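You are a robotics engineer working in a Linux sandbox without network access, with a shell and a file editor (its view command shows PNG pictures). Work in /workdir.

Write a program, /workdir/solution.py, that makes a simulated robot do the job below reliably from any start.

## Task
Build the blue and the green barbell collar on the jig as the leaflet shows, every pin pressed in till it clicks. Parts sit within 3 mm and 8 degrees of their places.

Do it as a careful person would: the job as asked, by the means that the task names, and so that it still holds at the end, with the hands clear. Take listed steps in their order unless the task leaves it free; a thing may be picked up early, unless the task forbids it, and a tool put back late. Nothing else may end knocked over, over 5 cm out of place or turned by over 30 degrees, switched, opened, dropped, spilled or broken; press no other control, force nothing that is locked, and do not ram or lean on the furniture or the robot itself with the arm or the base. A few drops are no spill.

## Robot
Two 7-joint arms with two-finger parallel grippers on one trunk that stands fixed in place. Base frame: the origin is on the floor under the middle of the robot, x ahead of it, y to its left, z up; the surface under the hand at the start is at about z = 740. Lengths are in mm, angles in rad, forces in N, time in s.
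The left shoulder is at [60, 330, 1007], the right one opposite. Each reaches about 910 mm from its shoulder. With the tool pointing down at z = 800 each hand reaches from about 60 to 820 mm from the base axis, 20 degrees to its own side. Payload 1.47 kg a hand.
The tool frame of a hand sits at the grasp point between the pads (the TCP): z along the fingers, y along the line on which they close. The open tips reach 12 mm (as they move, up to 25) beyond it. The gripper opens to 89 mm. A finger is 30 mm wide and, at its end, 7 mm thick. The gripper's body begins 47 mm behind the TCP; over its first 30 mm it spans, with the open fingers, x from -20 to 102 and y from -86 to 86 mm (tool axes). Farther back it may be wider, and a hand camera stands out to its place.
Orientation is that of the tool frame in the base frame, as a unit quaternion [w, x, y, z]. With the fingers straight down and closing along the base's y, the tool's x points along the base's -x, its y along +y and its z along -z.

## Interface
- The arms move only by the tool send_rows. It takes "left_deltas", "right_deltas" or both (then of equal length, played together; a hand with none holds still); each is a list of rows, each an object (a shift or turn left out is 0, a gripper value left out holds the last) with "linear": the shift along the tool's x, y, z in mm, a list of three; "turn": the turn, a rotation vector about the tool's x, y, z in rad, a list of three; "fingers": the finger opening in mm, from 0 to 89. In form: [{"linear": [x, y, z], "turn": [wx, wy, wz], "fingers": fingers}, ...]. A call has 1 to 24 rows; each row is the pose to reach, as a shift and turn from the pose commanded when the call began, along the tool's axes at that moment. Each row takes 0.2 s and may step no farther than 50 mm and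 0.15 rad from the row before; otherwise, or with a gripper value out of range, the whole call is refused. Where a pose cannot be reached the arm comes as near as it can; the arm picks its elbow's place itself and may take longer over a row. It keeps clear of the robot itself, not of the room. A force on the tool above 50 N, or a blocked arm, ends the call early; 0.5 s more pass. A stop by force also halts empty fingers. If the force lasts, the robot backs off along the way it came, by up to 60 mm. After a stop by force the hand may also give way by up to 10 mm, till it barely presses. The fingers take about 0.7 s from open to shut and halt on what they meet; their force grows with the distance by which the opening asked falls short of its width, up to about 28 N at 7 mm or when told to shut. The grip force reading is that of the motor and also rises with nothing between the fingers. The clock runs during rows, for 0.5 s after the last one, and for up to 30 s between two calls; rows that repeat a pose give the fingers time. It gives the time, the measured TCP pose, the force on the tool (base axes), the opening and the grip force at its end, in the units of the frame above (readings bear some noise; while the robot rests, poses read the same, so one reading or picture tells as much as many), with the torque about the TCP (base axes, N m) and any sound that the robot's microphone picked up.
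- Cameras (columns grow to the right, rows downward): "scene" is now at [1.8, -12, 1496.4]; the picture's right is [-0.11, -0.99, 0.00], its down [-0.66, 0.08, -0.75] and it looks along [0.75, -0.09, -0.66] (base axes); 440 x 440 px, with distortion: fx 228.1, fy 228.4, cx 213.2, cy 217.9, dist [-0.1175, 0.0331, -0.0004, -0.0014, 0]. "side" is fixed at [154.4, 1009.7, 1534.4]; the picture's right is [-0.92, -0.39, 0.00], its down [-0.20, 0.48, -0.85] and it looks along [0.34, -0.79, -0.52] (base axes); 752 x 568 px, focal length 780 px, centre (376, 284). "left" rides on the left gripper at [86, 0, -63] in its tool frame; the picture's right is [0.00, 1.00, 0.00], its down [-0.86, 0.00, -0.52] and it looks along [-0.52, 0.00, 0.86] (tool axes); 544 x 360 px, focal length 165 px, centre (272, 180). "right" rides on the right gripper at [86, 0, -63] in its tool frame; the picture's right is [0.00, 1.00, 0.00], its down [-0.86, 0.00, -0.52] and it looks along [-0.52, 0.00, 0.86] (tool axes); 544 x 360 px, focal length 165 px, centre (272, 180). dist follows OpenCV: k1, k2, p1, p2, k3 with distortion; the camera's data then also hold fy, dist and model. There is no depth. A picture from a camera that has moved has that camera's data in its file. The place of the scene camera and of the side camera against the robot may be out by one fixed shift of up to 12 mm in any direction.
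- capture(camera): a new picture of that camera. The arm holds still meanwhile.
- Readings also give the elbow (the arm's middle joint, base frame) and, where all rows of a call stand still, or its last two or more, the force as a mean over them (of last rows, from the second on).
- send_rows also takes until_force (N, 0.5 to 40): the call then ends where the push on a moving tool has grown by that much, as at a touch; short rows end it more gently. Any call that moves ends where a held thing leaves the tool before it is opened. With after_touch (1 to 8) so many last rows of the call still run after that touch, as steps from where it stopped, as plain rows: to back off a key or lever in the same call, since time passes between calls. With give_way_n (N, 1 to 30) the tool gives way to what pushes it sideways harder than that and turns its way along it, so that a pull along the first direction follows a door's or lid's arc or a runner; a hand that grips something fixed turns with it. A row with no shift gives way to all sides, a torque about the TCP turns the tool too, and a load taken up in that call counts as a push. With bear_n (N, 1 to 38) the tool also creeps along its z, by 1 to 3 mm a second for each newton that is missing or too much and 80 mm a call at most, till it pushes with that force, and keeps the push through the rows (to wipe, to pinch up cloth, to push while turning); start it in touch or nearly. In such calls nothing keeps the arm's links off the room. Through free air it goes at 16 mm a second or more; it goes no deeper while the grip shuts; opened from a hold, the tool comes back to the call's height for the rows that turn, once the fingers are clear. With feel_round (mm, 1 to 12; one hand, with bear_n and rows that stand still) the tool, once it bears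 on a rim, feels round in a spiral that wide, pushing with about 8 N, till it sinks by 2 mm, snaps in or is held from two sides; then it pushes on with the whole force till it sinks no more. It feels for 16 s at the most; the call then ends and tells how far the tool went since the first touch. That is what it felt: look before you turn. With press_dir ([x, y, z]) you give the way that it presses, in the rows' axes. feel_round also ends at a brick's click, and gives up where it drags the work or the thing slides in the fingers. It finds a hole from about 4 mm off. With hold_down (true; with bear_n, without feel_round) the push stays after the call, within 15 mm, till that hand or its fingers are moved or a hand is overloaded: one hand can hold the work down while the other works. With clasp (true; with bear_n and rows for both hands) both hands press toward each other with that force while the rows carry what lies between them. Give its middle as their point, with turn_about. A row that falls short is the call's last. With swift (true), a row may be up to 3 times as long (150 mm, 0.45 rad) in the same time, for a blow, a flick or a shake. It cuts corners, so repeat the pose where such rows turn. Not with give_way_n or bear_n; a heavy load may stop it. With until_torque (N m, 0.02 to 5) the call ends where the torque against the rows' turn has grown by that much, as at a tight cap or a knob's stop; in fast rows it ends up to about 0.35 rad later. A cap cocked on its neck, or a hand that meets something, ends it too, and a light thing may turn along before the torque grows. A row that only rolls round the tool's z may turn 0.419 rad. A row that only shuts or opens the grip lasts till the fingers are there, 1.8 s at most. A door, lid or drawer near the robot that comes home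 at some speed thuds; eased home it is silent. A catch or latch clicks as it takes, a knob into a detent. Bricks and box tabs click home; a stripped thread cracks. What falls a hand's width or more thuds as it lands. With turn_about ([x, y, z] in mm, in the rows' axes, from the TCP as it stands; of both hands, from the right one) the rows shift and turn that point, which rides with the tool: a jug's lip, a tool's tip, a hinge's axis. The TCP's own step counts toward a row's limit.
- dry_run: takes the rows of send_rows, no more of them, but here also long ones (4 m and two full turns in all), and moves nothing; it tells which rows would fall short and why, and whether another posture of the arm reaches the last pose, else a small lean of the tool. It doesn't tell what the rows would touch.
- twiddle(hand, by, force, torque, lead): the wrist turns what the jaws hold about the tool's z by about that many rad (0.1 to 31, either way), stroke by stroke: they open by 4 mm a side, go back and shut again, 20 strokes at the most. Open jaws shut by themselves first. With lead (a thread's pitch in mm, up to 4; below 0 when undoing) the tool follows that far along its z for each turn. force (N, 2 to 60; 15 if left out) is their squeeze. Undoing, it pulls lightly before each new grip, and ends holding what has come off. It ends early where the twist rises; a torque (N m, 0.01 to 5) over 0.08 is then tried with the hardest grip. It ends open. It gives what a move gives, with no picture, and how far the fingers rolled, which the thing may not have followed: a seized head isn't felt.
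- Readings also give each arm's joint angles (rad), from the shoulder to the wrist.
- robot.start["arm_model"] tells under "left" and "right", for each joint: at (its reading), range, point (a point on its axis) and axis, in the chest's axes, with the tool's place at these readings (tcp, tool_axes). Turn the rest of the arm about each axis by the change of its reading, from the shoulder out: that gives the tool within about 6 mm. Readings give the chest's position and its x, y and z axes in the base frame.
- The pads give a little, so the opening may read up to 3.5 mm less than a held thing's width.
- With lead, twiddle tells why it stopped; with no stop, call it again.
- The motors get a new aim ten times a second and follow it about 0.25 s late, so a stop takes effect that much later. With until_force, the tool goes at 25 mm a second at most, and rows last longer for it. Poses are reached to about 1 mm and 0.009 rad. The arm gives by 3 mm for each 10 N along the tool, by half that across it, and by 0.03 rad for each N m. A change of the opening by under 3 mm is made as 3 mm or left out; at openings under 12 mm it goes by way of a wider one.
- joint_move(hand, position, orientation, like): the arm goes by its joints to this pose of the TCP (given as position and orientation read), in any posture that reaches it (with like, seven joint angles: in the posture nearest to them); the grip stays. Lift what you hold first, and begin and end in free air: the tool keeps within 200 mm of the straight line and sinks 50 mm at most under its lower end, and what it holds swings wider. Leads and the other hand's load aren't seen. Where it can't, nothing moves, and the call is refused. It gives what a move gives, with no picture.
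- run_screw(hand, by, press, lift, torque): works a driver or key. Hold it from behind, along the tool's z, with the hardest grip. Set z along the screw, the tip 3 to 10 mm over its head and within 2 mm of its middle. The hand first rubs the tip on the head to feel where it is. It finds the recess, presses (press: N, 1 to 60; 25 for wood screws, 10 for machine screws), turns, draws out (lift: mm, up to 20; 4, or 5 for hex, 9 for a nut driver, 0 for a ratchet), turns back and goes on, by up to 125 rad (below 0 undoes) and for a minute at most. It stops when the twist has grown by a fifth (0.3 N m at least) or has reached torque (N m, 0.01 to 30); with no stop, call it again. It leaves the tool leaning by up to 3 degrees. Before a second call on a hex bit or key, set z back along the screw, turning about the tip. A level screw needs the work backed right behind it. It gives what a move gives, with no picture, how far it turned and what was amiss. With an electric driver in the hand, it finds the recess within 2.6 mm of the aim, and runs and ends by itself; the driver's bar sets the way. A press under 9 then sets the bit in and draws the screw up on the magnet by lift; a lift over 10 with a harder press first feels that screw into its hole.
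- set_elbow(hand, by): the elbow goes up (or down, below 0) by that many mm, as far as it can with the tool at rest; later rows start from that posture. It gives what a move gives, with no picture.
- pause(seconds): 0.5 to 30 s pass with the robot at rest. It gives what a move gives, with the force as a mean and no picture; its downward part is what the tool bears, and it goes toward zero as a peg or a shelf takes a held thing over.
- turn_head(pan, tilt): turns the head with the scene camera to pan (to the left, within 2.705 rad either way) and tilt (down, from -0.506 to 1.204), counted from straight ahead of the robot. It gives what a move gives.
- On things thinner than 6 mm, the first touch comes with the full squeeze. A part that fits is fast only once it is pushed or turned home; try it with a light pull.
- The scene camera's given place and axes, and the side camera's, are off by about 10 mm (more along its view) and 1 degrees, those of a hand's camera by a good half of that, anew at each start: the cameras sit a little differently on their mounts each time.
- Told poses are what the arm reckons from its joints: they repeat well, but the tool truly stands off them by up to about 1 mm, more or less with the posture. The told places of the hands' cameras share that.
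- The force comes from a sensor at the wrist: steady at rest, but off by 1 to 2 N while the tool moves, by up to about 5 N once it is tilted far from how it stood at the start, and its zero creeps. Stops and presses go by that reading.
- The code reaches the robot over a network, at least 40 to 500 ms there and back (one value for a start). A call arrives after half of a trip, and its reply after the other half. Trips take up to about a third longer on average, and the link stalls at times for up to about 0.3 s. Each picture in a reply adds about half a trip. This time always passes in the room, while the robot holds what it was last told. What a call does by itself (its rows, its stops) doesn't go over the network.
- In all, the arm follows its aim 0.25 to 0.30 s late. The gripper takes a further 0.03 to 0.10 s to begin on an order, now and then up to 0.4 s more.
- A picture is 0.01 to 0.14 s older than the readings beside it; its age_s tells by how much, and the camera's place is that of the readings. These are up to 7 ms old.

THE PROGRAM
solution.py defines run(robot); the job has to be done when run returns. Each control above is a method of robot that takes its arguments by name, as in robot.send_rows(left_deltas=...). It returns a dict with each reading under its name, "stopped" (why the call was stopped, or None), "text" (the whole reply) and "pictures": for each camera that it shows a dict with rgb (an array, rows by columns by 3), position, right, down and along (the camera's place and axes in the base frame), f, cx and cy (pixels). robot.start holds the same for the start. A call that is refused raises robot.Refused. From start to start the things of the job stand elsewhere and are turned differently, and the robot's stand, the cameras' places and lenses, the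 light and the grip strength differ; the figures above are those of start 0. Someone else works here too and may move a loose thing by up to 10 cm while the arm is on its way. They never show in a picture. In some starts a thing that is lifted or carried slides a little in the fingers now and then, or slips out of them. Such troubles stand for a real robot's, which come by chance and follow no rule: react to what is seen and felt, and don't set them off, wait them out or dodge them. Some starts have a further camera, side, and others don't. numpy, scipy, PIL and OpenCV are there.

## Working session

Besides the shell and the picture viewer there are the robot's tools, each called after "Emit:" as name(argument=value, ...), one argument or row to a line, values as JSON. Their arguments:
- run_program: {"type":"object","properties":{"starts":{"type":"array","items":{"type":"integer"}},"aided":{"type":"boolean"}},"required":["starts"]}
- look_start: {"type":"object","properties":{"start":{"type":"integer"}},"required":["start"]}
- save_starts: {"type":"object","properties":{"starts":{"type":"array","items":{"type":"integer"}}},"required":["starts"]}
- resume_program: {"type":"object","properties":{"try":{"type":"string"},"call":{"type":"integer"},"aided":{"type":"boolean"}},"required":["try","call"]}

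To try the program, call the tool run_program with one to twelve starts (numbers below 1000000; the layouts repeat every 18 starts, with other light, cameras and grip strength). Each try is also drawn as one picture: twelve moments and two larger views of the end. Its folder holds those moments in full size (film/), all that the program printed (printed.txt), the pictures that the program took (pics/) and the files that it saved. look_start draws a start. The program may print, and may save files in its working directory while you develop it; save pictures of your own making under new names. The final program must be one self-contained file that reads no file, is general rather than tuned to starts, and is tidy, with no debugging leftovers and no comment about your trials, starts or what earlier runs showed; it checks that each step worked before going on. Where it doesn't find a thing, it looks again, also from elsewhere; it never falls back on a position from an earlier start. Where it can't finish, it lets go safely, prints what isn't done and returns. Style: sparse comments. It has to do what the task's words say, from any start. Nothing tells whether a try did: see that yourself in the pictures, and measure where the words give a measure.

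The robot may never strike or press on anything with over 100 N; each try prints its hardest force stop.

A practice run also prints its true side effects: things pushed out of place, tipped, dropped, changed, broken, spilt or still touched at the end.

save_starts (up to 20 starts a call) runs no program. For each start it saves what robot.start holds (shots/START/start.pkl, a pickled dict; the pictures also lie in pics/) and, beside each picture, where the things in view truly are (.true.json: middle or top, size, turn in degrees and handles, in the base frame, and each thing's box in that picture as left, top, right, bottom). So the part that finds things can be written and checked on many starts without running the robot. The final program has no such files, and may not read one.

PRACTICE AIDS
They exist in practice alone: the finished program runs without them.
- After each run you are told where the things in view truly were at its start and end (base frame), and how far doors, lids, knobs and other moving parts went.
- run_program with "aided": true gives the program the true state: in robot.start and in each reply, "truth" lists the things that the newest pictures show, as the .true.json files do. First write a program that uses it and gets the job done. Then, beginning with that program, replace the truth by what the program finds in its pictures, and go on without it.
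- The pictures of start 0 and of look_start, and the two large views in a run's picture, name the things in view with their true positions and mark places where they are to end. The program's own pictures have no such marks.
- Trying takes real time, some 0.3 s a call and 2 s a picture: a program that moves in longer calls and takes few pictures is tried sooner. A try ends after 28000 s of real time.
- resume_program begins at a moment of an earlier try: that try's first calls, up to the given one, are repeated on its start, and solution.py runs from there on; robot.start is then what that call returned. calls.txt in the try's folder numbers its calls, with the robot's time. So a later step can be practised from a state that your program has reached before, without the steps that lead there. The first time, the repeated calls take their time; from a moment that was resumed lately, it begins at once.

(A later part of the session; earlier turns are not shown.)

```bash
cd /workdir && cat src/f_bench* src/h_scout*
```

```text
# ---------------------------------------------------------------- what is on the table

JAWS = tuple(SLOTS)
KINDS = {'blue': JAWS, 'green': JAWS, 'red': ('lever',)}
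RESTS = {kind: SOLIDS[kind].rests() for kind in JAWS + ('lever', 'pad')}
RESTS['pin'] = [shift(5.97 * Z) @ turn(rad(-84) * Y)]
ON_LEVEL, FREE = (20, 20, 1e-3, 1e-5, 1e-5, .5), (10, 10, 10, .3, .3, .3)


class Bench:
    """The table with the jig, the rack, the leaflet, the loose parts and the fitted ones."""
    SIDES, FRONT, BACK = 430, -275, 305
    LEAN = turn(rad(60) * X)

    def __init__(self, jig_pose):
        self.jig = Thing('jig', 'grey', jig_pose)
        self.rack = Thing('rack', 'wood', jig_pose @ shift((0, -188, -PLATE)))
        self.leaflet, self.floor, self.loose, self.fitted = None, None, [], []
        self.hints = defaultdict(list)  # for each colour, places where a part may lie

    @property
    def table(self):
        return self.jig.pose[2, 3] - PLATE

    @property
    def things(self):
        return [thing for thing in (self.jig, self.rack, self.leaflet) if thing] + self.loose + self.fitted

    def spot(self, x, y):
        """A point on the table, given in the jig's axes."""
        return moved(self.jig.pose, np.array([x, y, -PLATE]))

    def inset(self, points):
        """How far the points are from the table's edges."""
        x, y, _ = np.moveaxis(moved(inv(self.jig.pose), points), -1, 0)
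        return np.minimum(self.SIDES - abs(x), np.minimum(y - self.FRONT, self.BACK - y))

    def behind_jig(self, point):
        x, y, _ = moved(inv(self.jig.pose), point)
        return abs(x) < 170 and y > 50

    def ground(self):
        """Heights to keep above: the table, whatever stands beside it, and the wall behind."""
        key = self.leaflet is None, round(self.table, 1)
        if self.floor is None or self.floor[0] != key:
            x, y = (start + np.arange(count, dtype=np.float32) for start, count in zip(Relief.CORNER, Relief.SIZE))
            aside, away = (a * x[:, None] + b * y + c for a, b, _, c in inv(self.jig.pose)[:2])
            beside = abs(aside) > self.SIDES + 30
            slope = ((away - 62) * 1.75).clip(0, 280) * (beside | (abs(aside) < 300) & key[0])
            heights = np.maximum.reduce([slope, 70 * beside, 700 * (away > self.BACK + 15)])
            self.floor = key, np.float32(self.table + heights)
        return self.floor[1]

    def relief(self, *left_out):
        return Relief(self.ground(), [thing for thing in self.things if thing not in left_out])

    def find_leaflet(self, views):
        row = Thing('leaflet row', 'motley', None)
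        stances = [self.jig.pose @ flat(0, 0, -PLATE, rad(degrees)) @ self.LEAN for degrees in range(-8, 9, 2)]
        _, row.pose = max((match(views, EdgeCue(), row.solid, stances, self.spot(*place), 24, 3)[0]
                           for place in lattice(range(-120, 121, 40), (105, 145, 185))), key=lambda found: found[0])
        share, count = fit_pose(row, views, [self.jig], (6, 4, 3, 2), ON_LEVEL)
        LOG('leaflet', share, count, (inv(self.jig.pose) @ row.pose)[:3, 3], bearing((inv(self.jig.pose) @ row.pose)[:3, 0]))
        if share > .4:
            self.leaflet = Thing('leaflet', 'motley', row.pose)

    def patches(self, view, colour):
        """Places on the table where the view shows that colour and no known thing accounts for it, with their areas."""
        known = [thing for thing in self.things if thing.colour == colour or thing.kind == 'leaflet']
        mask = np.uint8(view.material(colour) > .5) & ~view.cover(known, 4) & ~view.gripper_mask()
        _, _, stats, centres = cv2.connectedComponentsWithStats(cv2.morphologyEx(mask, cv2.MORPH_OPEN, round_kernel(1)))
        for pixels, centre in zip(stats[1:, 4], centres[1:]):
            spot = view.ray_to(centre, self.table + 15)
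            distance = norm(spot - view.camera[:3, 3])
            if self.inset(spot) > -12 and distance < 480 and pixels * (distance / view.focal) ** 2 > 200:
                yield pixels, spot

    def best_views(self, views, spot, radius, count=3):
        """The views that show most of the surroundings of the spot, from nearest."""
        ring = spot + radius * RING
        worth = [view.sees(ring, view.cover([self.leaflet] if self.leaflet else [], 0)) ** 2 / norm(spot - view.camera[:3, 3]) for view in views]
        return [views[k] for k in np.argsort(worth)[::-1][:count] if worth[k] > .3 * max(worth)]

    def agreement(self, thing, views):
        """How well the thing's outline fits the patches of its colour."""
        others, inside, around = [other for other in self.things if other is not thing], [], []
        for view in views:
            like, free = view.material(thing.colour), ~view.taken(others)
            core, wider = view.cover([thing], 0) > 0, view.cover([thing], 4) > 0
            inside.append(like[core & free])
            around.append(like[wider & ~core & free])
        inside, around = np.concatenate(inside), np.concatenate(around)
        return inside.mean() - around.sum() / max(len(around), 30) if len(inside) > 30 else 0

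    def best_fit(self, views, colour, poses, spot, leeway, count, spread):
        """Tries parts in these (kind, pose)s at any yaw near the spot, and fits the likeliest. Returns worth and part."""
        cue, guesses, fits = OutlineCue(colour, views, self.things), [], []
        for kind, pose in poses:
            stances = [turn(rad(degrees) * Z) @ pose for degrees in range(0, 360, 12)]
            guesses += [(score, Thing(kind, colour, found)) for score, found in match(views, cue, SOLIDS[kind], stances, spot, leeway)[:2]]
        for _, thing in sorted(guesses, key=lambda guess: -guess[0])[:count]:
            share, _ = fit_pose(thing, views, self.things, (6, 5, 4, 3, 2, 2), spread)
            fits.append((share * self.agreement(thing, views) - 2 * thing.overlap(self.things), thing))
        return max(fits, key=lambda fit: fit[0])

    def identify(self, views, spot, colour):
        """The part of that colour that stands upright on the table at the spot, if one fits there."""
        poses = [(kind, shift(self.table * Z)) for kind in KINDS[colour]]
        worth, thing = self.best_fit(self.best_views(views, spot, 35), colour, poses, spot, 36, 4, ON_LEVEL)
        LOG('   worth', worth)
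        return thing if worth > .4 else None

    def clumps(self, views, colour, centre, half, cell):
        """The middles of what the views agree to be of that colour and is not yet known, the largest first."""
        steps, relief = np.arange(-half, half + 1, cell), self.relief()
        cells = np.r_[centre[:2], self.table] + lattice(steps, steps, np.arange(2, 76, cell))
        cells = cells[(cells[:, 2] > relief.fine[relief.cells(cells)]) & (self.inset(cells) > 0)]
        likes, known = [], [thing for thing in self.things if thing.colour in (colour, 'motley')]
        for view in views:
            pixels, like = view.project(cells), view.material(colour) * ~view.taken(known)
            beyond = np.c_[cast(view.camera[:3, 3], cells, self.table * Z, 1), cells[:, 2]]
            likes.append(view.shows(pixels) * (self.inset(beyond) > 0) * like[indices(pixels.clip(0, view.size - 1))])
        likely = np.sum(likes, 0) > 1.3
        cells, votes = cells[likely], np.zeros(likely.sum())
        for view, like in zip(views, likes):
            seen = view.in_sight(cells, self.things, 2)
            votes[seen] += (4 * like[likely][seen] - 3) / norm(cells[seen] - view.camera[:3, 3], axis=1) ** 2
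        cells, middles = cells[votes > 0], []
        mass = cell ** 3 * np.exp((relief.fine[relief.cells(cells)] - cells[:, 2]) / 25)
        while mass.sum() > 600 and len(middles) < 3:
            density = cv2.GaussianBlur(scatter((cells - centre)[:, :2] / cell, mass, len(steps) // 2 + 2), (0, 0), 12 / cell)
            peak = centre[:2] + cell * (np.array(np.unravel_index(density.argmax(), density.shape)) - len(density) // 2)
            near = mass * (norm(cells[:, :2] - peak, axis=1) < (28 if colour == 'black' else 55))
            if near.sum() < 600:
                break
            middles.append(near @ cells / near.sum())
            LOG('   clump', middles[-1], near.sum())
            mass = mass - near
        return middles

    def identify_fallen(self, views, middle, kind, colour):
        """The part that has about this middle in these close views, flat on any of its sides or leaning on something."""
        solid, relief = SOLIDS[kind], self.relief()
        level = np.median(relief.fine[relief.cells(middle + 5 * RING)])
        resting = [(kind, shift(level * Z) @ rest) for rest in RESTS[kind]]
        best = self.best_fit(views, colour, resting, middle, 24, 6, (20, 20, 1.5, 1e-5, 1e-5, .5))
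        LOG('   resting', best[0], best[1].middle, best[1].pose[2, :3], SHOW(views[0], [best[1]], 'rest'))
        for count in (0, 90):
            if best[0] < .7 - .15 * bool(count):
                leaning = [(kind, shift(middle - 3 * Z) @ turn(swing(down, -Z)) @ shift(-solid.middle)) for down in directions(count)]
                worth, thing = self.best_fit(views, colour, leaning or resting, middle, 20, 12, FREE)
                LOG('   leaning', worth, thing.middle, thing.pose[2, :3], SHOW(views[0], [thing], 'lean'))
                best = max(best, (worth - .06, thing), key=lambda fit: fit[0])
        return best

    def discover(self, views):
        """Adds the coloured parts that the views show and that are not yet known."""
        for colour in KINDS:
            tried = []
            while True:
                patches = [patch for view in views for patch in self.patches(view, colour)
                           if all(norm(patch[1] - spot) > 25 for spot in tried)]
                if not patches:
                    break
                tried.append(max(patches, key=lambda patch: patch[0])[1])
                thing = self.identify(views, tried[-1], colour)
                LOG('patch', colour, tried[-1], thing and (thing.kind, thing.pose[2, 2].round(1)))
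                if thing:
                    self.loose.append(thing)

    def glints(self, views, raised=False):
        """Places where the views agree on something small and colourless that is not yet known, the clearest first.

        They lie on the table, or else raised on the jig and the rack."""
        bases, cells, total, places = [self.jig, self.rack] * raised, square(self.spot(0, 0), 450, 2), 0, []
        relief = Relief(np.full(Relief.SIZE, self.table, np.float32), bases)
        cells[..., 2] = relief.fine[relief.cells(cells)] + 4
        for view in views:
            free = 1 - view.clutter(self.things, bases, 3)
            layers, known = view.resample(np.dstack([view.material('steel') * free, free]), cells)
            total = total + layers * (known * (200 / norm(cells - view.camera[:3, 3], axis=2)) ** 3)[..., None]
        within = cells[..., 2] > self.table + 8 if raised else self.inset(cells) > 4
        peaks = cv2.GaussianBlur(np.float32(total[..., 0] / (total[..., 1] + .08) * within), (0, 0), 3.5)
        while peaks.max() > .3:
            places.append((peaks.max(), cells[np.unravel_index(peaks.argmax(), peaks.shape)]))
            peaks[norm(cells - places[-1][1], axis=2) < 28] = 0
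        return places

    def fit_pin(self, views, spot, lies, bases, spread):
        """Tries a pin near the spot at these heights and slopes, at any yaw. Returns worth and pin."""
        solid, relief, guesses = SOLIDS['pin'], self.relief(), [(0, None)]
        stances = [flat(0, 0, level, rad(degrees)) @ turn(slope * Y) @ RESTS['pin'][0]
                   for level, slope in lies for degrees in range(0, 360, 8)]
        found = match(views, DetailCue(views, self.things, bases), solid, stances, spot, 34, 1)
        found = [guess for guess in found if not bases or abs(relief.above(moved(guess[1], solid.hull), 0)) < 3]
        reverse = [guess for guess in found if guess[1][:3, 2] @ found[0][1][:3, 2] < -.8]
        for score, pose in found[:2] + reverse[:1]:
            pin = Thing('pin', 'steel', pose)
            fit_pose(pin, views, self.things, (3, 2, 2), spread)
            guesses.append((3 * score + support(pin, views, self.things)[0] - 2 * pin.overlap(self.things), pin))
        worth, pin = max(guesses, key=lambda guess: guess[0])
        if pin: LOG('pin', spot, [round(guess[0], 2) for guess in guesses[1:]], pin.middle, SHOW(views[0], [pin], 'pin'), len(lies))
        return worth - .12 * bool(bases), pin

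    def identify_pin(self, views, spot, thorough):
        """The likeliest pin near the spot in these close views, and its worth: on the table, on something or leaning."""
        relief, bases = self.relief(), [self.jig, self.rack]
        heights = relief.fine[relief.cells(square(spot, 24, 3))].clip(max=self.table + 45)
        levels, areas = np.unique(heights.round(), return_counts=True)
        best = self.fit_pin(views, spot, [(self.table, 0)], [], (2, 2, 1e-3, 1e-5, 1e-5, .1))
        for lies, spread in (([(level, 0) for level in levels[(areas > 30) & (levels > self.table + 5)]], (2, 2, .5, .01, .01, .1)),
                             (lattice(np.arange(levels[0] + 2, levels[-1], 6), (-.6, -.3, .3, .6)), (2, 2, 2, .1, .1, .1))):
            if thorough and best[0] < 1 and len(lies):
                best = max(best, self.fit_pin(views, spot, lies, bases, spread), key=lambda fit: fit[0])
        return best

    def refresh(self, view):
        """Forgets the coloured parts that have left their places in the view, and adds those that have turned up."""
        for thing in [thing for thing in self.loose if thing.colour in KINDS]:
            hidden = view.cover([other for other in self.things[1:] if other is not thing and other.middle[2] > thing.middle[2] - 8], 0)
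            if norm(thing.middle - view.camera[:3, 3]) < 300 and view.sees(moved(thing.pose, thing.solid.skin[::9]), hidden) > .6:
                if self.agreement(thing, [view]) < .3:
                    LOG('gone', thing.kind, thing.middle, self.agreement(thing, [view]), SHOW(view, [thing], 'gone'))
                    self.loose.remove(thing)
        self.discover([view])

    def anchor(self, view, load):
        """Corrects the view's place by what it shows of the jig and of the parts on it."""
        def put(slip):
            view.slip = slip.copy()
        near = [thing for thing in self.fitted if thing.kind in JAWS and norm(thing.middle - view.camera[:3, 3]) < 220]
        return adjust(put, (1.5, 1.5, 1), [(view, thing) for thing in [self.jig] + near], self.things + load, (4, 3, 2, 2))


# ---------------------------------------------------------------- the job

# Where a camera looks (to its own side and ahead of the jig's middle), from how far, and its yaw and pitch in degrees.
JIG_VIEWS = ((60, -70, 250, 40, 0), (70, -40, 200, 110, 20), (0, -110, 220, 180, -10), (40, -130, 200, 250, 20),
             (20, -60, 210, 320, 0), (70, -10, 170, 260, 10), (60, -100, 200, 100, -15))
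TABLE_VIEWS = ((80, 60, 230, 35, 5), (290, 110, 230, 35, 0), (310, -40, 210, 60, 15), (290, -190, 210, 60, 15),
               (80, -220, 210, 60, 15))


def count_near(place, places, within=15):
    return sum(bool(norm((place - other)[:2]) < within) for other in places)


class Scout:
    """Moves the hands over the table and finds out what lies where."""

    def __init__(self, robot):
        self.link = Link(robot)
        self.arms = [Arm(self.link, side) for side in ('left', 'right')]
        self.bench, self.last, self.looks, self.tries = None, None, [], []

    @staticmethod
    def outline(arm, gaps):
        """Points on the hand with these openings, and on the thing that it holds, which may slide a little."""
        points = [BODY] + [finger_points(gap)[::3] for gap in gaps]
        for tilt in (-.14, .14) if arm.load else ():
            slid = about(18 * Z, np.r_[3 * Z, tilt * Y]) @ arm.held
            points.append(moved(slid, arm.load.solid.points[::4]))
        return np.vstack(points)

    def way_through(self, arm, poses, gaps):
        """Stances that take the hand over the table through the poses."""
        chain, relief, points = arm.stances(poses), self.bench.relief(), self.outline(arm, gaps)
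        return chain[:1] + [stance for leg in zip(chain, chain[1:])
                            for stance in relief.route(arm, leg, points, self.bench.table + 36)[1:]]

    @staticmethod
    def follow(arm, way, fingers, rest):
        for leg, (start, end) in enumerate(zip(way, way[1:]), 2):
            if leg == len(way) or norm((end - start) * (1, 1, 1, 50, 50, 50)) > 1:
                arm.run([start, end], fingers if leg > 2 else None, rest * (leg == len(way)), 35 if arm.load else 45)

    def park(self, arm):
        """Takes the hand out of the way and gives the arm its usual posture."""
        if not arm.waits:
            with contextlib.suppress(Setback):
                self.follow(arm, self.way_through(arm, [arm.waiting], [arm.gap]), None, 0)
            if arm.pose[2, 3] > self.bench.table + 110:
                arm.unfold()

    def can_reach(self, arm, poses, gaps, sink=0):
        """Whether the arm can go through the poses and then that far down, if need be from its usual posture."""
        self.park(self.arms[arm is self.arms[0]])
        for _ in range(2):
            way = self.way_through(arm, poses, gaps)
            if arm.reaches(way + [way[-1] - np.r_[sink * Z, 0 * Z]]):
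                return True
            if arm.waits:
                break
            self.park(arm)
        return False

    def travel(self, arm, pose, fingers=None, rest=0, sink=0):
        """Takes the hand to the pose; where that lies among things, it feels its way down."""
        gaps = [arm.gap] + [fingers] * (fingers is not None)
        if not self.can_reach(arm, [pose], gaps, sink):
            raise OutOfReach(f'the {arm.side} arm does not reach there')
        depth = max(0, 3 - self.bench.relief().above(moved(pose, self.outline(arm, gaps[-1:]))))
        self.follow(arm, self.way_through(arm, [shift(depth * Z) @ pose], gaps), fingers, rest)
        if depth and arm.run(arm.stances([pose]), rest=rest, stride=5, until_force=5):
            raise Setback('the hand met something')

    def look_at(self, arm, target, distance, yaw, pitch):
        """A view of the target from about that side (0 degrees: from the shoulder), if the arm can take one."""
        relief, options = self.bench.relief(), []
        for farther, tilt, swerve in lattice((0, 15, 35, 60), (0, 8, -8, 16, -16, 28, -28), (0, 25, -25, 60, -60)):
            pose = gaze(target, distance + farther, rad(bearing(target - arm.shoulder) + arm.sign * (yaw + swerve)), rad(pitch + tilt))
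            options.append((farther / 25 + abs(tilt) / 8 + abs(swerve) / 25 + arm.strain(pose), pose))
        poses = (pose for cost, pose in sorted(options, key=lambda option: option[0])
                 if cost < np.inf and relief.above(moved(pose, np.vstack([BODY, finger_points(89)]))) > 16)
        for pose in itertools.islice(poses, 0, 30, 6):
            with contextlib.suppress(Setback):
                self.travel(arm, pose, 89, rest=2)
                return [arm.look()]
        return []

    def tour(self, arm, stops):
        return [view for x, y, *sight in stops for view in self.look_at(arm, self.bench.spot(-arm.sign * x, y), *sight)]

    def find_jig(self):
        """Finds the jig in the first pictures, or else in others from high above the table. Returns the first views."""
        views = [View(arm, self.link.readings['pictures'][arm.side], arm.gap) for arm in self.arms]
        for arm in self.arms[::-1]:
            arm.unfold()
        stances = [flat(0, 0, 740 + PLATE, rad(degrees - 90)) for degrees in range(-21, 22, 3)]
        for arm, yaw in [*itertools.product(self.arms, (60, 150)), (None, None)]:
            found = [match([view], EdgeCue(), SOLIDS['jig'], stances, np.array([600, -50]), 250, 4)[0] for view in views]
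            score, pose = max(found, key=lambda guess: guess[0])
            LOG('jig', score)
            if score > .33:
                self.bench = Bench(pose)
                return views[:2]
            if arm:
                arm.move(flat(440, arm.sign * 90, 1040, rad(arm.sign * yaw)) @ DOWN, rest=2)
                views.append(arm.look())
                arm.move(arm.waiting)
        raise Deadlock('the jig is nowhere to be seen')

    def calibrate(self, arm):
        for swerve in (0, 25, -25):
            jig, rack = self.bench.jig.pose, self.bench.rack.pose
            views = self.tour(arm, [(x, y, distance, yaw + swerve, pitch) for x, y, distance, yaw, pitch in JIG_VIEWS])
            with contextlib.suppress(Setback):
                if len(views) > 3:
                    self.find_mount(arm, views)
                    return views
            arm.mount, self.bench.jig.pose, self.bench.rack.pose = CAMERA, jig, rack
        raise Deadlock(f'the {arm.side} camera could not be calibrated')

    def find_mount(self, arm, views):
        """Finds how the camera sits on the hand, from views of the jig and a touch of its boss."""
        bench = self.bench
        jig, rack, trials = bench.jig, bench.rack, []
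        for height in range(-20, 21, 5):
            arm.mount = shift(height * Z) @ CAMERA
            found = [match([view], EdgeCue(), jig.solid, [jig.pose], jig.middle, 45, 3)[0] for view in views]
            trials.append((sum(score for score, _ in found), height, found))
        _, height, found = max(trials)
        system = np.vstack([np.c_[np.eye(2), -view.tool[:2, :2]] for view in views])
        x, y, *sideways = np.linalg.lstsq(system, np.concatenate([pose[:2, 3] for _, pose in found]))[0]
        arm.mount, step = shift((*sideways, height)) @ CAMERA, shift((x - jig.pose[0, 3], y - jig.pose[1, 3], 0))
        jig.pose, rack.pose = step @ jig.pose, step @ rack.pose
        self.fit_mount(arm, views, 5, (8, 8, 6, 4, 3, 2))
        boss = moved(jig.pose, np.array([-arm.sign * 70, 0, BOSS_TOP + fingertip(0) + 8]))
        pose = flat(*boss, rad(bearing(boss - arm.shoulder) + 180)) @ DOWN
        self.travel(arm, pose, 0)
        arm.settle(pose, .6)
        left = arm.feel(-16 * Z, 4, 2)
        LOG('touch', arm.side, left, jig.pose[:3, 3], arm.pose[:3, 3])
        error = arm.pose[2, 3] - fingertip(0) - BOSS_TOP - jig.pose[2, 3]
        arm.move(shift(20 * Z) @ arm.pose)
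        jig.pose, rack.pose = shift(error * Z) @ jig.pose, shift(error * Z) @ rack.pose
        self.fit_mount(arm, views, 1e-3, (4, 3, 2, 2))

    def fit_mount(self, arm, views, height_spread, reaches):
        jig, rack = self.bench.jig, self.bench.rack
        mount, jig_pose, rack_pose = arm.mount, jig.pose, rack.pose

        def put(numbers):
            arm.mount = mount @ about(0 * X, numbers[:6])
            jig.pose = jig_pose @ flat(*numbers[6:10])
            rack.pose = rack_pose @ flat(*numbers[10:12], numbers[8], numbers[12])
        spread = [8, 8, 8, .02, .02, .02, 10, 10, height_spread, .05, 10, 10, .05]
        share, _ = adjust(put, spread, list(itertools.product(views, (jig, rack))), [jig, rack], reaches)
        LOG('mount', arm.side, share, arm.mount[:3, 3] - CAMERA[:3, 3], jig.pose[:3, 3])
        if share < .5:
            raise Setback('the views do not fit the jig')

    def prepare(self):
        """Finds the jig, calibrates both cameras on it and surveys the table."""
        views = self.find_jig()
        bench, places = self.bench, []
        for arm in self.arms:
            views += self.calibrate(arm) + self.tour(arm, TABLE_VIEWS)
            places.append(bench.jig.pose[:3, 3])
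        self.arms[0].offset = places[1] - places[0]
        bench.find_leaflet(views[:2] + [bench.best_views(views[2:], bench.spot(x, 130), 60, 1)[0] for x in (-110, 110)])
        bench.loose += [Thing('pad', 'black', bench.rack.pose @ shift(((k - 2.5) * PITCH, -.6, 0))) for k in range(6)]
        bench.discover(views)
        views += [view for arm in self.arms[::-1] for view in self.tour(arm, [(75, 75, 150, 180, 0)])]
        bench.hints['steel'] = [spot for clearness, spot in bench.glints(views)[:10] if clearness > .45]

    # ------------------------------------------------------------ finding a part

    def nearest_arm(self, point):
        return min(self.arms, key=lambda arm: norm(point - arm.shoulder) + 60 * arm.waits)

    def close_up(self, spot, task, doubt):
        """Looks closely at a place where one of the task's parts may lie, and notes what is there.

        What is unclear or lies aside gets a look of its own. The greater the doubt, the less clear a part need be."""
        bench, arm, hints = self.bench, self.nearest_arm(spot), self.bench.hints[task.colour]
        hints[:] = [hint for hint in hints if norm((hint - spot)[:2]) >= 30]
        swerve = 115 * count_near(spot, self.looks)
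        self.looks.append(spot)
        if task.kind == 'pin':
            views = [view for yaw in (60, 170) for view in self.look_at(arm, spot, 100, yaw + swerve, 0)]
            bench.loose = [thing for thing in bench.loose if thing.kind != 'pin' or norm(thing.middle - spot) > 40]
            for count in range(3 * bool(views)):
                worth, pin = bench.identify_pin(views, spot, count == 0)
                if worth < .93 - doubt:
                    hints += [pin.middle] if worth > .72 and count == 0 and count_near(pin.middle, self.looks) < 2 else []
                    break
                bench.loose.append(pin)
                hints[:0] = [pin.middle] * int(norm((pin.middle - spot)[:2]) > 18)
            return
        views = [view for yaw in (50, 170, 290) for view in self.look_at(arm, spot, 120, yaw + swerve / 2, -12)]
        for middle in bench.clumps(views, task.colour, spot, 120, 3):
            worth, thing = bench.identify_fallen(views, middle, task.kind, task.colour) if norm((middle - spot)[:2]) < 30 else (.3, None)
            if thing and worth > .45 - doubt:
                bench.loose.append(thing)
                hints.clear()
                return
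            hints += [middle] * (worth > .25 and count_near(middle, self.looks) < 1 + bool(thing))

    def search(self, task, round_):
        """Looks for the task's part: first near where one was last, then all over the table, then from other sides."""
        bench, nearby, self.looks = self.bench, round_ == 0 and self.last is not None, []
        if nearby:
            arm = self.nearest_arm(self.last)
            views = [view for yaw in (50, 180, 300) for view in self.look_at(arm, np.r_[self.last[:2], bench.table], 230, yaw, 0)]
        else:
            stops = [(x, y, distance, yaw + 120 * (round_ > 1), pitch) for x, y, distance, yaw, pitch in TABLE_VIEWS + JIG_VIEWS[1:4]]
            views = [view for arm in sorted(self.arms, key=lambda arm: arm.waits) for view in self.tour(arm, stops)]
        if task.kind != 'pin':
            if round_ > 1:
                bench.loose = [thing for thing in bench.loose if thing.colour != task.colour]
            bench.hints[task.colour] = bench.clumps(views, task.colour, self.last if nearby else bench.spot(0, 0), 440 - 160 * nearby, 5)
            return
        glints = bench.glints(views)[:8] + bench.glints(views, True)[:4 * bool(self.last is not None or round_ > 1)]
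        LOG('glints', [(round(float(c), 2), spot.round()) for c, spot in glints])
        known = bench.hints['steel'] * nearby
        bench.hints['steel'] = [spot for clearness, spot in sorted(glints, key=lambda glint: -glint[0])
                                if clearness > .55 - .1 * round_ and not count_near(spot, known, 25)] + known

    def nearest_part(self, task, wanted, doubt=0):
        """The nearest of the task's parts in a wanted place, if the hints lead to one."""
        for _ in range(20):
            things = [thing for thing in self.bench.loose if (thing.kind, thing.colour) == (task.kind, task.colour) and wanted(thing.middle)]
            thing = min(things, key=lambda thing: norm(thing.middle - task.goals[0][:3, 3]), default=None)
            hints = [hint for hint in self.bench.hints[task.colour] if wanted(hint)]
            if thing and task.kind == 'pin':
                hints = [hint for hint in hints if norm(hint - thing.middle) < 1]
            if not hints:
                break
            self.close_up(hints[0], task, doubt)
        return thing

    def find(self, task):
        """One of the task's parts. Where it has been tried for in vain, it is tried again only after a search."""
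        for round_ in range(4):
            if round_:
                self.search(task, round_ - 1)
            if thing := self.nearest_part(task, lambda place: count_near(place, self.tries, 8) < 3 + 3 * round_, .04 * round_):
                return thing
        raise Deadlock('no part for it is in sight and in reach')
```

```bash
cd /workdir && cat src/g_plan*
```

```text
# ---------------------------------------------------------------- grips and plans

Grip = namedtuple('Grip', 'tool width cost')
Plan = namedtuple('Plan', 'cost arm grip opening goal final')
Sweep = namedtuple('Sweep', 'cost arm tool way')
CROWDING = {-1: np.inf, 0: 7, 1: 3.5, 2: 1.7, 3: .7, 4.5: .2, 6: 0}


def pinches(corner, along, width, lean, cost):
    """The two grips that close across a level direction, leaning towards it, with the fingers' lowest corner there."""
    way = np.sin(lean) * along - np.cos(lean) * Z
    place = corner + 16 * (np.cos(lean) * along + np.sin(lean) * Z) - fingertip(width) * way
    for closing in (np.cross(Z, along), np.cross(along, Z)):
        yield Grip(frame(np.c_[np.cross(closing, way), closing, way], place), width, cost)


def spread_below(depth, lean):
    """From where to where, seen from their lowest corner, leaning fingers touch a wall that they overlap by depth."""
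    return 1 - depth * np.tan(lean), min(31 * np.cos(lean), depth / (np.tan(lean) + 1e-6))


def jaw_grips(kind):
    for aside, (low, lean), way in itertools.product(
            (0, 7, -7, 14, -14, 21, -21), ((23.5, 0), (23.5, 8), (23.5, 15), (23.5, 21), (14, 15), (14, 28), (14, 38)), (1, -1)):
        first, last = spread_below(TOP - low, rad(lean))
        inner = np.sqrt(BORE ** 2 - ((last - first) / 2) ** 2)
        out = np.r_[polar(1, SLOTS[kind] + aside), 0]
        along = way * np.cross(Z, out)
        if lean or way > 0:
            yield from pinches(out * (inner + RIM) / 2 - along * (first + last) / 2 + low * Z, along, RIM - inner, rad(lean),
                               lean / 12 + (aside / 10) ** 2 + (low < 20))


def lever_grips():
    for lean, way in itertools.product((0, 8, 15, 22, 30, 38), (1, -1)):
        if lean == 0 and way < 0:
            continue
        low = 8.5 - lean / 7
        first, last = spread_below(HALF - low, rad(lean))
        out = np.r_[unit(HANDLE[3] - HANDLE[2]), 0]
        for beyond in (1, 3, 5):
            corner = np.r_[HANDLE[2], low] + out * (beyond - first if way > 0 else beyond + last)
            yield from pinches(corner, way * out, 9.1, rad(lean), lean / 10 + beyond / 4)
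        for degrees in range(-45, 61, 15):
            out = np.r_[polar(1, degrees), 0]
            yield from pinches(np.r_[EYE, low] + out * (-4 - first if way > 0 else last - 4), way * out, 17, rad(lean), 3 + lean / 10)


def face_grips(points, height):
    """Grips on the upper and the lower face around these points, for a part that has fallen over."""
    for point, degrees, aside, closing in itertools.product(points, range(0, 360, 20), (0, 8, -8), (Z, -Z)):
        way = np.r_[polar(1, degrees), 0]
        along = np.cross(closing, way)
        place = np.r_[point, height / 2] + (6 - fingertip(height)) * way + aside * along
        yield Grip(frame(np.c_[along, closing, way], place), height, 1 + abs(aside) / 6)


def pad_grips():
    """Grips on the faces of a standing pad, and on the edges of a lying one's plate or dovetail."""
    for lean, way in ((0, 1), (10, 1), (10, -1), (18, 1), (18, -1)):
        yield from pinches(np.array([-way * 15 * np.cos(rad(lean)), 1, 29 - lean / 5]), way * X, 8, rad(lean), lean / 8)
    for side, width in ((1, 12), (-1, 20)):
        lying = frame(np.array([X, -side * Z, side * Y]), (4 - side) * Z)
        for lean, z in ((0, 35), (0, 46), (24, 37), (30, 37), (50, 33), (56, 32)):
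            for grip in pinches(np.array([0, -side * z, 3.8]), side * Y, width, rad(lean), 1 + (lean < 20)):
                yield grip._replace(tool=inv(lying) @ grip.tool)


def both_ends(grips, height):
    mirror = frame(np.diag([1, 1, -1]), height * Z)
    return [each for grip in grips for each in (grip, grip._replace(tool=mirror @ grip.tool @ np.diag([1, -1, 1, 1])))]


def pin_grips():
    """Grips on a lying pin. Those on its head that lean towards its tip can stand it upright."""
    lying, grips = RESTS['pin'][0], []
    head = moved(lying, HEAD / 2 * Z)
    for lean, way in [(lean, 1) for lean in (0, 10, 20, 24, 28, 32, 42, 47, 52)] + [(lean, -1) for lean in (0, 10, 20, 30, 40)]:
        inset = (head[2] - .4) * np.tan(rad(45 - lean))
        for farther in (0, 11, -5) if lean == 0 else (0,):
            corner = np.array([head[0] - way * (inset + farther), 0, .4])
            grips += pinches(corner, way * X, 11.8, rad(lean), min(abs(lean - 24), abs(lean - 47) + 8, 16) / 8 + (farther < 0))
    for lean, way, x in ((0, 1, 4), (0, 1, 12), (0, 1, 19), (20, 1, 10), (35, 1, 16), (35, -1, 20)):
        grips += pinches(np.array([x, 0, .4]), way * X, 5.7, rad(lean), 2 + x / 12)
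    return [grip._replace(tool=inv(lying) @ grip.tool) for grip in grips]


@functools.cache
def grips_on(kind):
    """The grips whose fingers meet nothing of the part before they are shut on it. Hiding it behind them costs."""
    solid = SOLIDS[kind]
    if kind in JAWS:
        grips = both_ends(jaw_grips(kind), TOP) + [*face_grips(polar(34, SLOTS[kind] + np.r_[-45:46:15]), TOP)]
    elif kind == 'lever':
        grips = both_ends(lever_grips(), HALF) + [*face_grips([EYE, (0, -49), POST - (0, 7), *HANDLE], HALF)]
    else:
        grips = both_ends(pad_grips(), PAD_HEIGHT) if kind == 'pad' else pin_grips()
    return [grip._replace(cost=grip.cost + max(0, -moved(inv(grip.tool), solid.middle)[0] - 15) / 12) for grip in grips
            if moved(inv(grip.tool), solid.hull)[:, 2].min() > -28
            and not any(solid.holds(moved(grip.tool, finger_points(grip.width + more))).any() for more in (2.5, 8))]


def turns_needed(kind, down):
    """How often a part that rests with gravity in this direction of its frame has to be turned over."""
    upright = 1 if kind == 'pin' else abs(down[..., 2]) if kind == 'pad' else -down[..., 2]
    return 1 * (upright < .9) + (upright < -.9)


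@functools.cache
def tumbles(kind):
    """For each direction of gravity in SPHERE, the one at which the part comes to rest."""
    return SOLIDS[kind].settle(SPHERE)


def centred(solid, pose):
    return shift(moved(pose, solid.middle) * (-1, -1, 0)) @ pose


def releases(kind, grip):
    """The best poses, with their costs, in which to let go of a part over the origin.

    One that the hand cannot stand upright is let go tilted, so that it tips over."""
    solid, options = SOLIDS[kind], []
    hand = moved(grip.tool, np.vstack([finger_points(grip.width + 14), (BODY + 7 * RING[:, None]).reshape(-1, 3)]))
    for pose in RESTS[kind]:
        if not turns_needed(kind, -pose[2, :3]) and (pose @ grip.tool)[2, 2] < -.45:
            options.append((0, pose))
    for lean, degrees in [] if options else [(0, 0), *lattice(rad([20, 35, 45, 55, 60, 65]), range(0, 360, 30))]:
        down = grip.tool[:3, :3] @ np.r_[polar(np.sin(lean), degrees), np.cos(lean)]
        depth, ends = (solid.hull @ down).max(), tumbles(kind)[SPHERE @ down > np.cos(.2)]
        drop = max(0, (hand @ down).max() + .5 - depth)
        if drop < 7:
            fall = depth + drop - solid.middle @ down - ((solid.hull - solid.middle) @ ends.T).max(0).min()
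            cost = 12 * turns_needed(kind, ends).max() + 5 * (1 - ends @ down).max() + fall / 5 + drop / 3 + 2 * lean
            options.append((cost, shift((depth + drop) * Z) @ turn(swing(down, -Z))))
    return [(cost, centred(solid, pose)) for cost, pose in sorted(options, key=lambda option: option[0])[:2]]


class Task:
    """One part to fit. It hovers over one of its alike goals and comes in from aside.

    A pin or a pad is let go 'proud' mm above its goal in the part of the 'base' task, and then pressed home."""

    def __init__(self, name, kind, colour, goals, hover, aside=0 * X, proud=0, base=None):
        self.name, self.kind, self.colour, self.goals = name, kind, colour, goals
        self.hover, self.aside, self.proud, self.base = hover, aside, proud, base
        self.thing, self.done, self.steps = None, False, 0

    def true_to_base(self, goal):
        """The goal, shifted as far as its base stands off."""
        if self.base is None:
            return goal
        return frame(goal[:3, :3], moved(self.base.thing.pose @ inv(self.base.goals[0]), goal[:3, 3]))


def list_tasks(jig):
    """The leaflet's steps, each for the blue collar on the left boss and the green one on the right."""
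    collars = {'blue': jig.pose @ shift(-70 * X), 'green': jig.pose @ shift(70 * X)}
    parts, pins, pads = {}, [], []
    for kind, level, hover, aside in (('hinge jaw', 0, 30, (0, 0)), ('catch jaw', 0, 47, (-1, -1.7)),
                                      ('lever jaw', 0, 47, (1, -1.7)), ('lever', 19.3, 28, (0, -1.5))):
        for colour, pose in collars.items():
            parts[colour, kind] = Task(f'{kind} of the {colour} collar', kind, 'red' if kind == 'lever' else colour,
                                       [pose @ shift(level * Z)], hover, pose[:3, :2] @ aside)
    for colour, pose in collars.items():
        for kind, hole, level in (('lever', EYE, 38.8), ('catch jaw', KNUCKLES[0], TOP), ('lever jaw', KNUCKLES[1], TOP)):
            goals = [pose @ flat(*hole, level, rad(degrees)) for degrees in range(0, 360, 10)]
            pins.append(Task(f'pin of the {colour} {kind}', 'pin', 'steel', goals, 39, proud=14, base=parts[colour, kind]))
        for kind, degrees in SLOTS.items():
            goal = pose @ turn(rad(degrees - 90) * Z) @ shift(28.8 * Y)
            goals = [goal, goal @ shift(PAD_HEIGHT * Z) @ DOWN]
            pads.append(Task(f'pad of the {colour} {kind}', 'pad', 'black', goals, 46, -.7 * goal[:3, 1], 20, parts[colour, kind]))
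    return list(parts.values()) + pins + pads


def effort(arm, tool, lift=45):
    """How hard it is for the arm to reach the pose from above."""
    if tool[2, 2] > -.4:
        return np.inf
    return max(arm.strain(tool), arm.strain(shift(lift * Z) @ tool)) + max(0, -arm.sign * tool[1, 3] - 180) / 50


def shunned(arm, tool, failures):
    """A cost for coming near the poses in which that arm has failed."""
    return sum(8 * np.exp(-(norm((tool - pose)[:3] * (30, 30, 30, 1)) / 18) ** 2) for who, pose in failures if who is arm)


class Planner:
    """Chooses the arm and the grip that take a thing to its goal, if need be by way of a free place on the table."""

    def __init__(self, bench, arms, task, thing, failures):
        self.bench, self.arms, self.task, self.thing, self.failures = bench, arms, task, thing, failures
        pins = [other for other in bench.loose if other.kind == 'pin' and other is not thing]
        self.around, self.without = bench.relief(), bench.relief(thing)
        self.firm, self.bare = bench.relief(*pins), bench.relief(thing, *pins)
        self.choices = [(arm, grip, self.fittings(arm, grip)) for grip in grips_on(thing.kind) for arm in arms]
        self.picks = [(*self.pick_cost(arm, grip), arm, grip, fittings) for arm, grip, fittings in self.choices]
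        self.releases = {}

    def put_cost(self, arm, grip, pose):
        tool = pose @ grip.tool
        cost = effort(arm, tool)
        return cost if cost == np.inf else cost + CROWDING[self.without.room(tool, grip.width + 6)] / 2

    def pick_cost(self, arm, grip):
        """The cost of taking the thing so, and the opening for it. Pins nearby may be nudged."""
        tool = self.thing.pose @ grip.tool
        cost = effort(arm, tool) + grip.cost + 5 * abs(tool[2, 1])
        if cost == np.inf:
            return cost, 0
        return min((cost + abs(grip.width + 16 - opening) / 8
                    + min(CROWDING[self.around.room(tool, opening)], CROWDING[self.firm.room(tool, opening)] + 4), opening)
                   for opening in grip.width + np.array([16, 12, 8] + [26, 38] * int(abs(tool[2, 1]) > .15)))

    def fittings(self, arm, grip, spare=0):
        """The goals that the grip can take the thing to, but for the spare height, with their costs."""
        costs = [self.put_cost(arm, grip, shift((self.task.proud + spare) * Z) @ goal) for goal in self.task.goals]
        return [(cost, goal, True) for cost, goal in zip(costs, self.task.goals) if cost < np.inf]

    def free_places(self):
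        """Frames on the table with room all round, from which the upright thing can go on to its goal, with their costs."""
        bench, solid, spots, chosen, places = self.bench, self.thing.solid, [], [], []
        room = cv2.distanceTransform(np.uint8(self.without.fine < bench.table + 1), cv2.DIST_L2, 5)
        for x, y in lattice(range(-340, 341, 20), range(-200, 101, 20)):
            spot = bench.spot(x, y)
            free = min(room[self.without.cells(spot)], bench.inset(spot) - 5, *[norm(spot - hint) - 25 for hint in bench.hints['steel']])
            if free > solid.radius + 12:
                cost = max(0, solid.radius + 50 - free) / 10 + norm(spot - self.thing.middle) / 200 + abs(spot[0] - 520) / 150
                spots.append((cost, x > 0, spot))
        onward = sorted(((grip.cost + min(cost for cost, _, _ in fittings), arm, grip) for arm, grip, fittings in self.choices
                         if fittings), key=lambda option: option[0])[:16]
        upright = centred(solid, RESTS[self.thing.kind][0])
        for cost, side, spot in sorted(spots, key=lambda option: option[0]):
            if all(norm(spot - other) > 70 for _, other in chosen) and sum(side == other for other, _ in chosen) < 3:
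                chosen.append((side, spot))
                for degrees in range(0, 360, 30):
                    place = flat(*spot, rad(degrees))
                    more = min([extra + self.put_cost(arm, grip, place @ upright) for extra, arm, grip in onward] + [12])
                    places.append((4 + cost + more, place))
        return places

    def releases_of(self, grip):
        key = grip.tool.tobytes()
        if key not in self.releases:
            self.releases[key] = releases(self.thing.kind, grip)
        return self.releases[key]

    def stagings(self, arm, grip, spare=0):
        return [(cost + more + self.put_cost(arm, grip, shift(spare * Z) @ place @ pose), place @ pose, False)
                for cost, place in self.free_places for more, pose in self.releases_of(grip)]

    def plans(self, cost, opening, arm, grip, deliveries):
        return [Plan(cost + more + shunned(arm, pose @ grip.tool, self.failures), arm, grip, opening, pose, final)
                for more, pose, final in deliveries if cost + more < np.inf]

    def plan(self, misses):
        """The best way to take the thing from where it lies, after so many misses at its goal."""
        picks = [(cost + shunned(arm, self.thing.pose @ grip.tool, self.failures), opening, arm, grip, fittings)
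                 for cost, opening, arm, grip, fittings in self.picks if cost < np.inf]
        plans = [plan for cost, *way in picks for plan in self.plans(cost + 2.5 * misses, *way)]
        if all(plan.cost > 7 for plan in plans):
            picks.sort(key=lambda pick: pick[0] + min([cost for cost, _ in self.releases_of(pick[3])] + [np.inf]))
            plans += [plan for *way, _ in picks[:8] for plan in self.plans(*way, self.stagings(*way[2:]))]
        return min(plans, key=lambda plan: plan.cost, default=None)

    def deliver(self, arm, misses):
        """The best place for the thing as it now sits in the fingers, after so many misses at its goal."""
        grip = Grip(inv(arm.held), arm.width, 0)
        plans = self.plans(2.5 * misses, 0, arm, grip, self.fittings(arm, grip, 3))
        if all(plan.cost > 5 for plan in plans):
            plans += self.plans(0, 0, arm, grip, self.stagings(arm, grip, 10))
        return min(plans, key=lambda plan: plan.cost, default=None)

    def remoteness(self):
        """For each cell of the relief, how far it is from a place where the thing could be gripped with ease."""
        bench, cells = self.bench, lattice(*map(range, Relief.CORNER, Relief.CORNER + Relief.SIZE, (5, 5)), [0])
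        room = cv2.distanceTransform(np.uint8(self.bare.fine < bench.table + 1), cv2.DIST_L2, 5)
        reach = np.min([abs(norm((cells - arm.shoulder)[:, :2], axis=1) - 470) for arm in self.arms], 0)
        easy = ((reach < 160) & (bench.inset(cells) > 60)).reshape(Relief.SIZE // 5).repeat(5, 0).repeat(5, 1)
        return cv2.distanceTransform(np.uint8(~easy | (room < self.thing.solid.radius + 22)), cv2.DIST_L2, 5)

    def pushes(self):
        """Straight ways for the shut fingertips that take the thing nearer to such a place: cost, start and shift."""
        thing, cells, body = self.thing, self.bare.cells, moved(self.thing.pose, self.thing.solid.hull)
        centre = moved(thing.pose, HEAD / 2 * Z) if thing.kind == 'pin' else thing.middle
        centre[2] = max(self.bench.table, body[:, 2].min())
        room = cv2.distanceTransform(np.uint8(self.bare.fine < centre[2] + 2), cv2.DIST_L2, 5)
        lengths, tips, pushes = np.arange(0, 340, 4), lattice(np.linspace(-15, 15, 9), (-7, 0, 7), [0]), []
        for degrees, edgewise, aside in lattice(range(0, 360, 15), (0, 1), range(-14, 15, 2)):
            axes = (self.bench.jig.pose @ turn(rad(degrees) * Z))[:3, :3]
            way, half, lead = axes[:, 1], 15 - 8 * edgewise, 16 + 8 * edgewise
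            rear = body[(body @ way).argmin()] - centre
            start = frame(axes, centre + aside * axes[:, 0] + way * (rear @ way - lead)) @ turn(edgewise * np.pi / 2 * Z)
            margin = np.minimum.accumulate(room[cells(moved(start, tips) + way * lengths[:, None, None])].min(1))
            trail = centre + way * (lengths[:, None] - 9).clip(0)
            remote, inset = self.remoteness[cells(trail)], self.bench.inset(trail)
            astray = np.maximum(abs(np.array([0, rear @ axes[:, 0]]) - aside) - half + 6, 0)
            costs = (lengths * (1 + astray.sum() / 6 + edgewise) / 130 + 6 / (margin + .1) + remote / 20 + 3 * (remote > 0)
                     + (90 - inset).clip(0) / 30 + abs(aside) / 14 + 2 * edgewise)
            costs[(margin < 2.5) | (np.minimum.accumulate(room[cells(trail)]) < 2) | (lengths < 36) | (abs(aside) >= half)
                  | (inset < min(50, inset[0] - 3)) | (remote > max(0, remote[0] - 12))] = np.inf
            for limit in {costs.argmin() + 1, costs.argmin() // 2 + 1}:
                pushes.append((costs[:limit].min(), start, way * lengths[costs[:limit].argmin()]))
        return [push for push in sorted(pushes, key=lambda push: push[0])[:80] if push[0] < np.inf]

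    def sweep(self):
        """The best push for a thing that lies in a tight or a far place."""
        sweeps, leans = [], np.vstack([0 * X, rad(12) * RING[1:], rad(24) * RING[1:]])
        for (cost, start, way), lean, yaw in itertools.product(self.pushes, leans, (0, np.pi)):
            tip = about(start[:3, 3], np.r_[0 * X, lean]) @ start @ turn(yaw * Z) @ DOWN
            lift = 1 + 15 * abs(tip[2, 0]) + 7 * abs(tip[2, 1])
            tool = shift(lift * Z) @ tip @ shift(-fingertip(0) * Z)
            for arm in self.arms if lift < 7 else ():
                strain = max(effort(arm, tool), effort(arm, shift(way) @ tool))
                sweeps.append(Sweep(7 + cost + lift / 2 + strain + shunned(arm, tool, self.failures), arm, tool, way))
        for sweep in sorted((sweep for sweep in sweeps if sweep.cost < np.inf), key=lambda sweep: sweep.cost):
            shares = np.linspace(1, 0, int(norm(sweep.way) / 25) + 2)
            if self.firm.room(sweep.tool, 0) >= 0 and all(self.bare.room(shift(share * sweep.way) @ sweep.tool, 0) >= 0 for share in shares):
                return sweep
        return None
```

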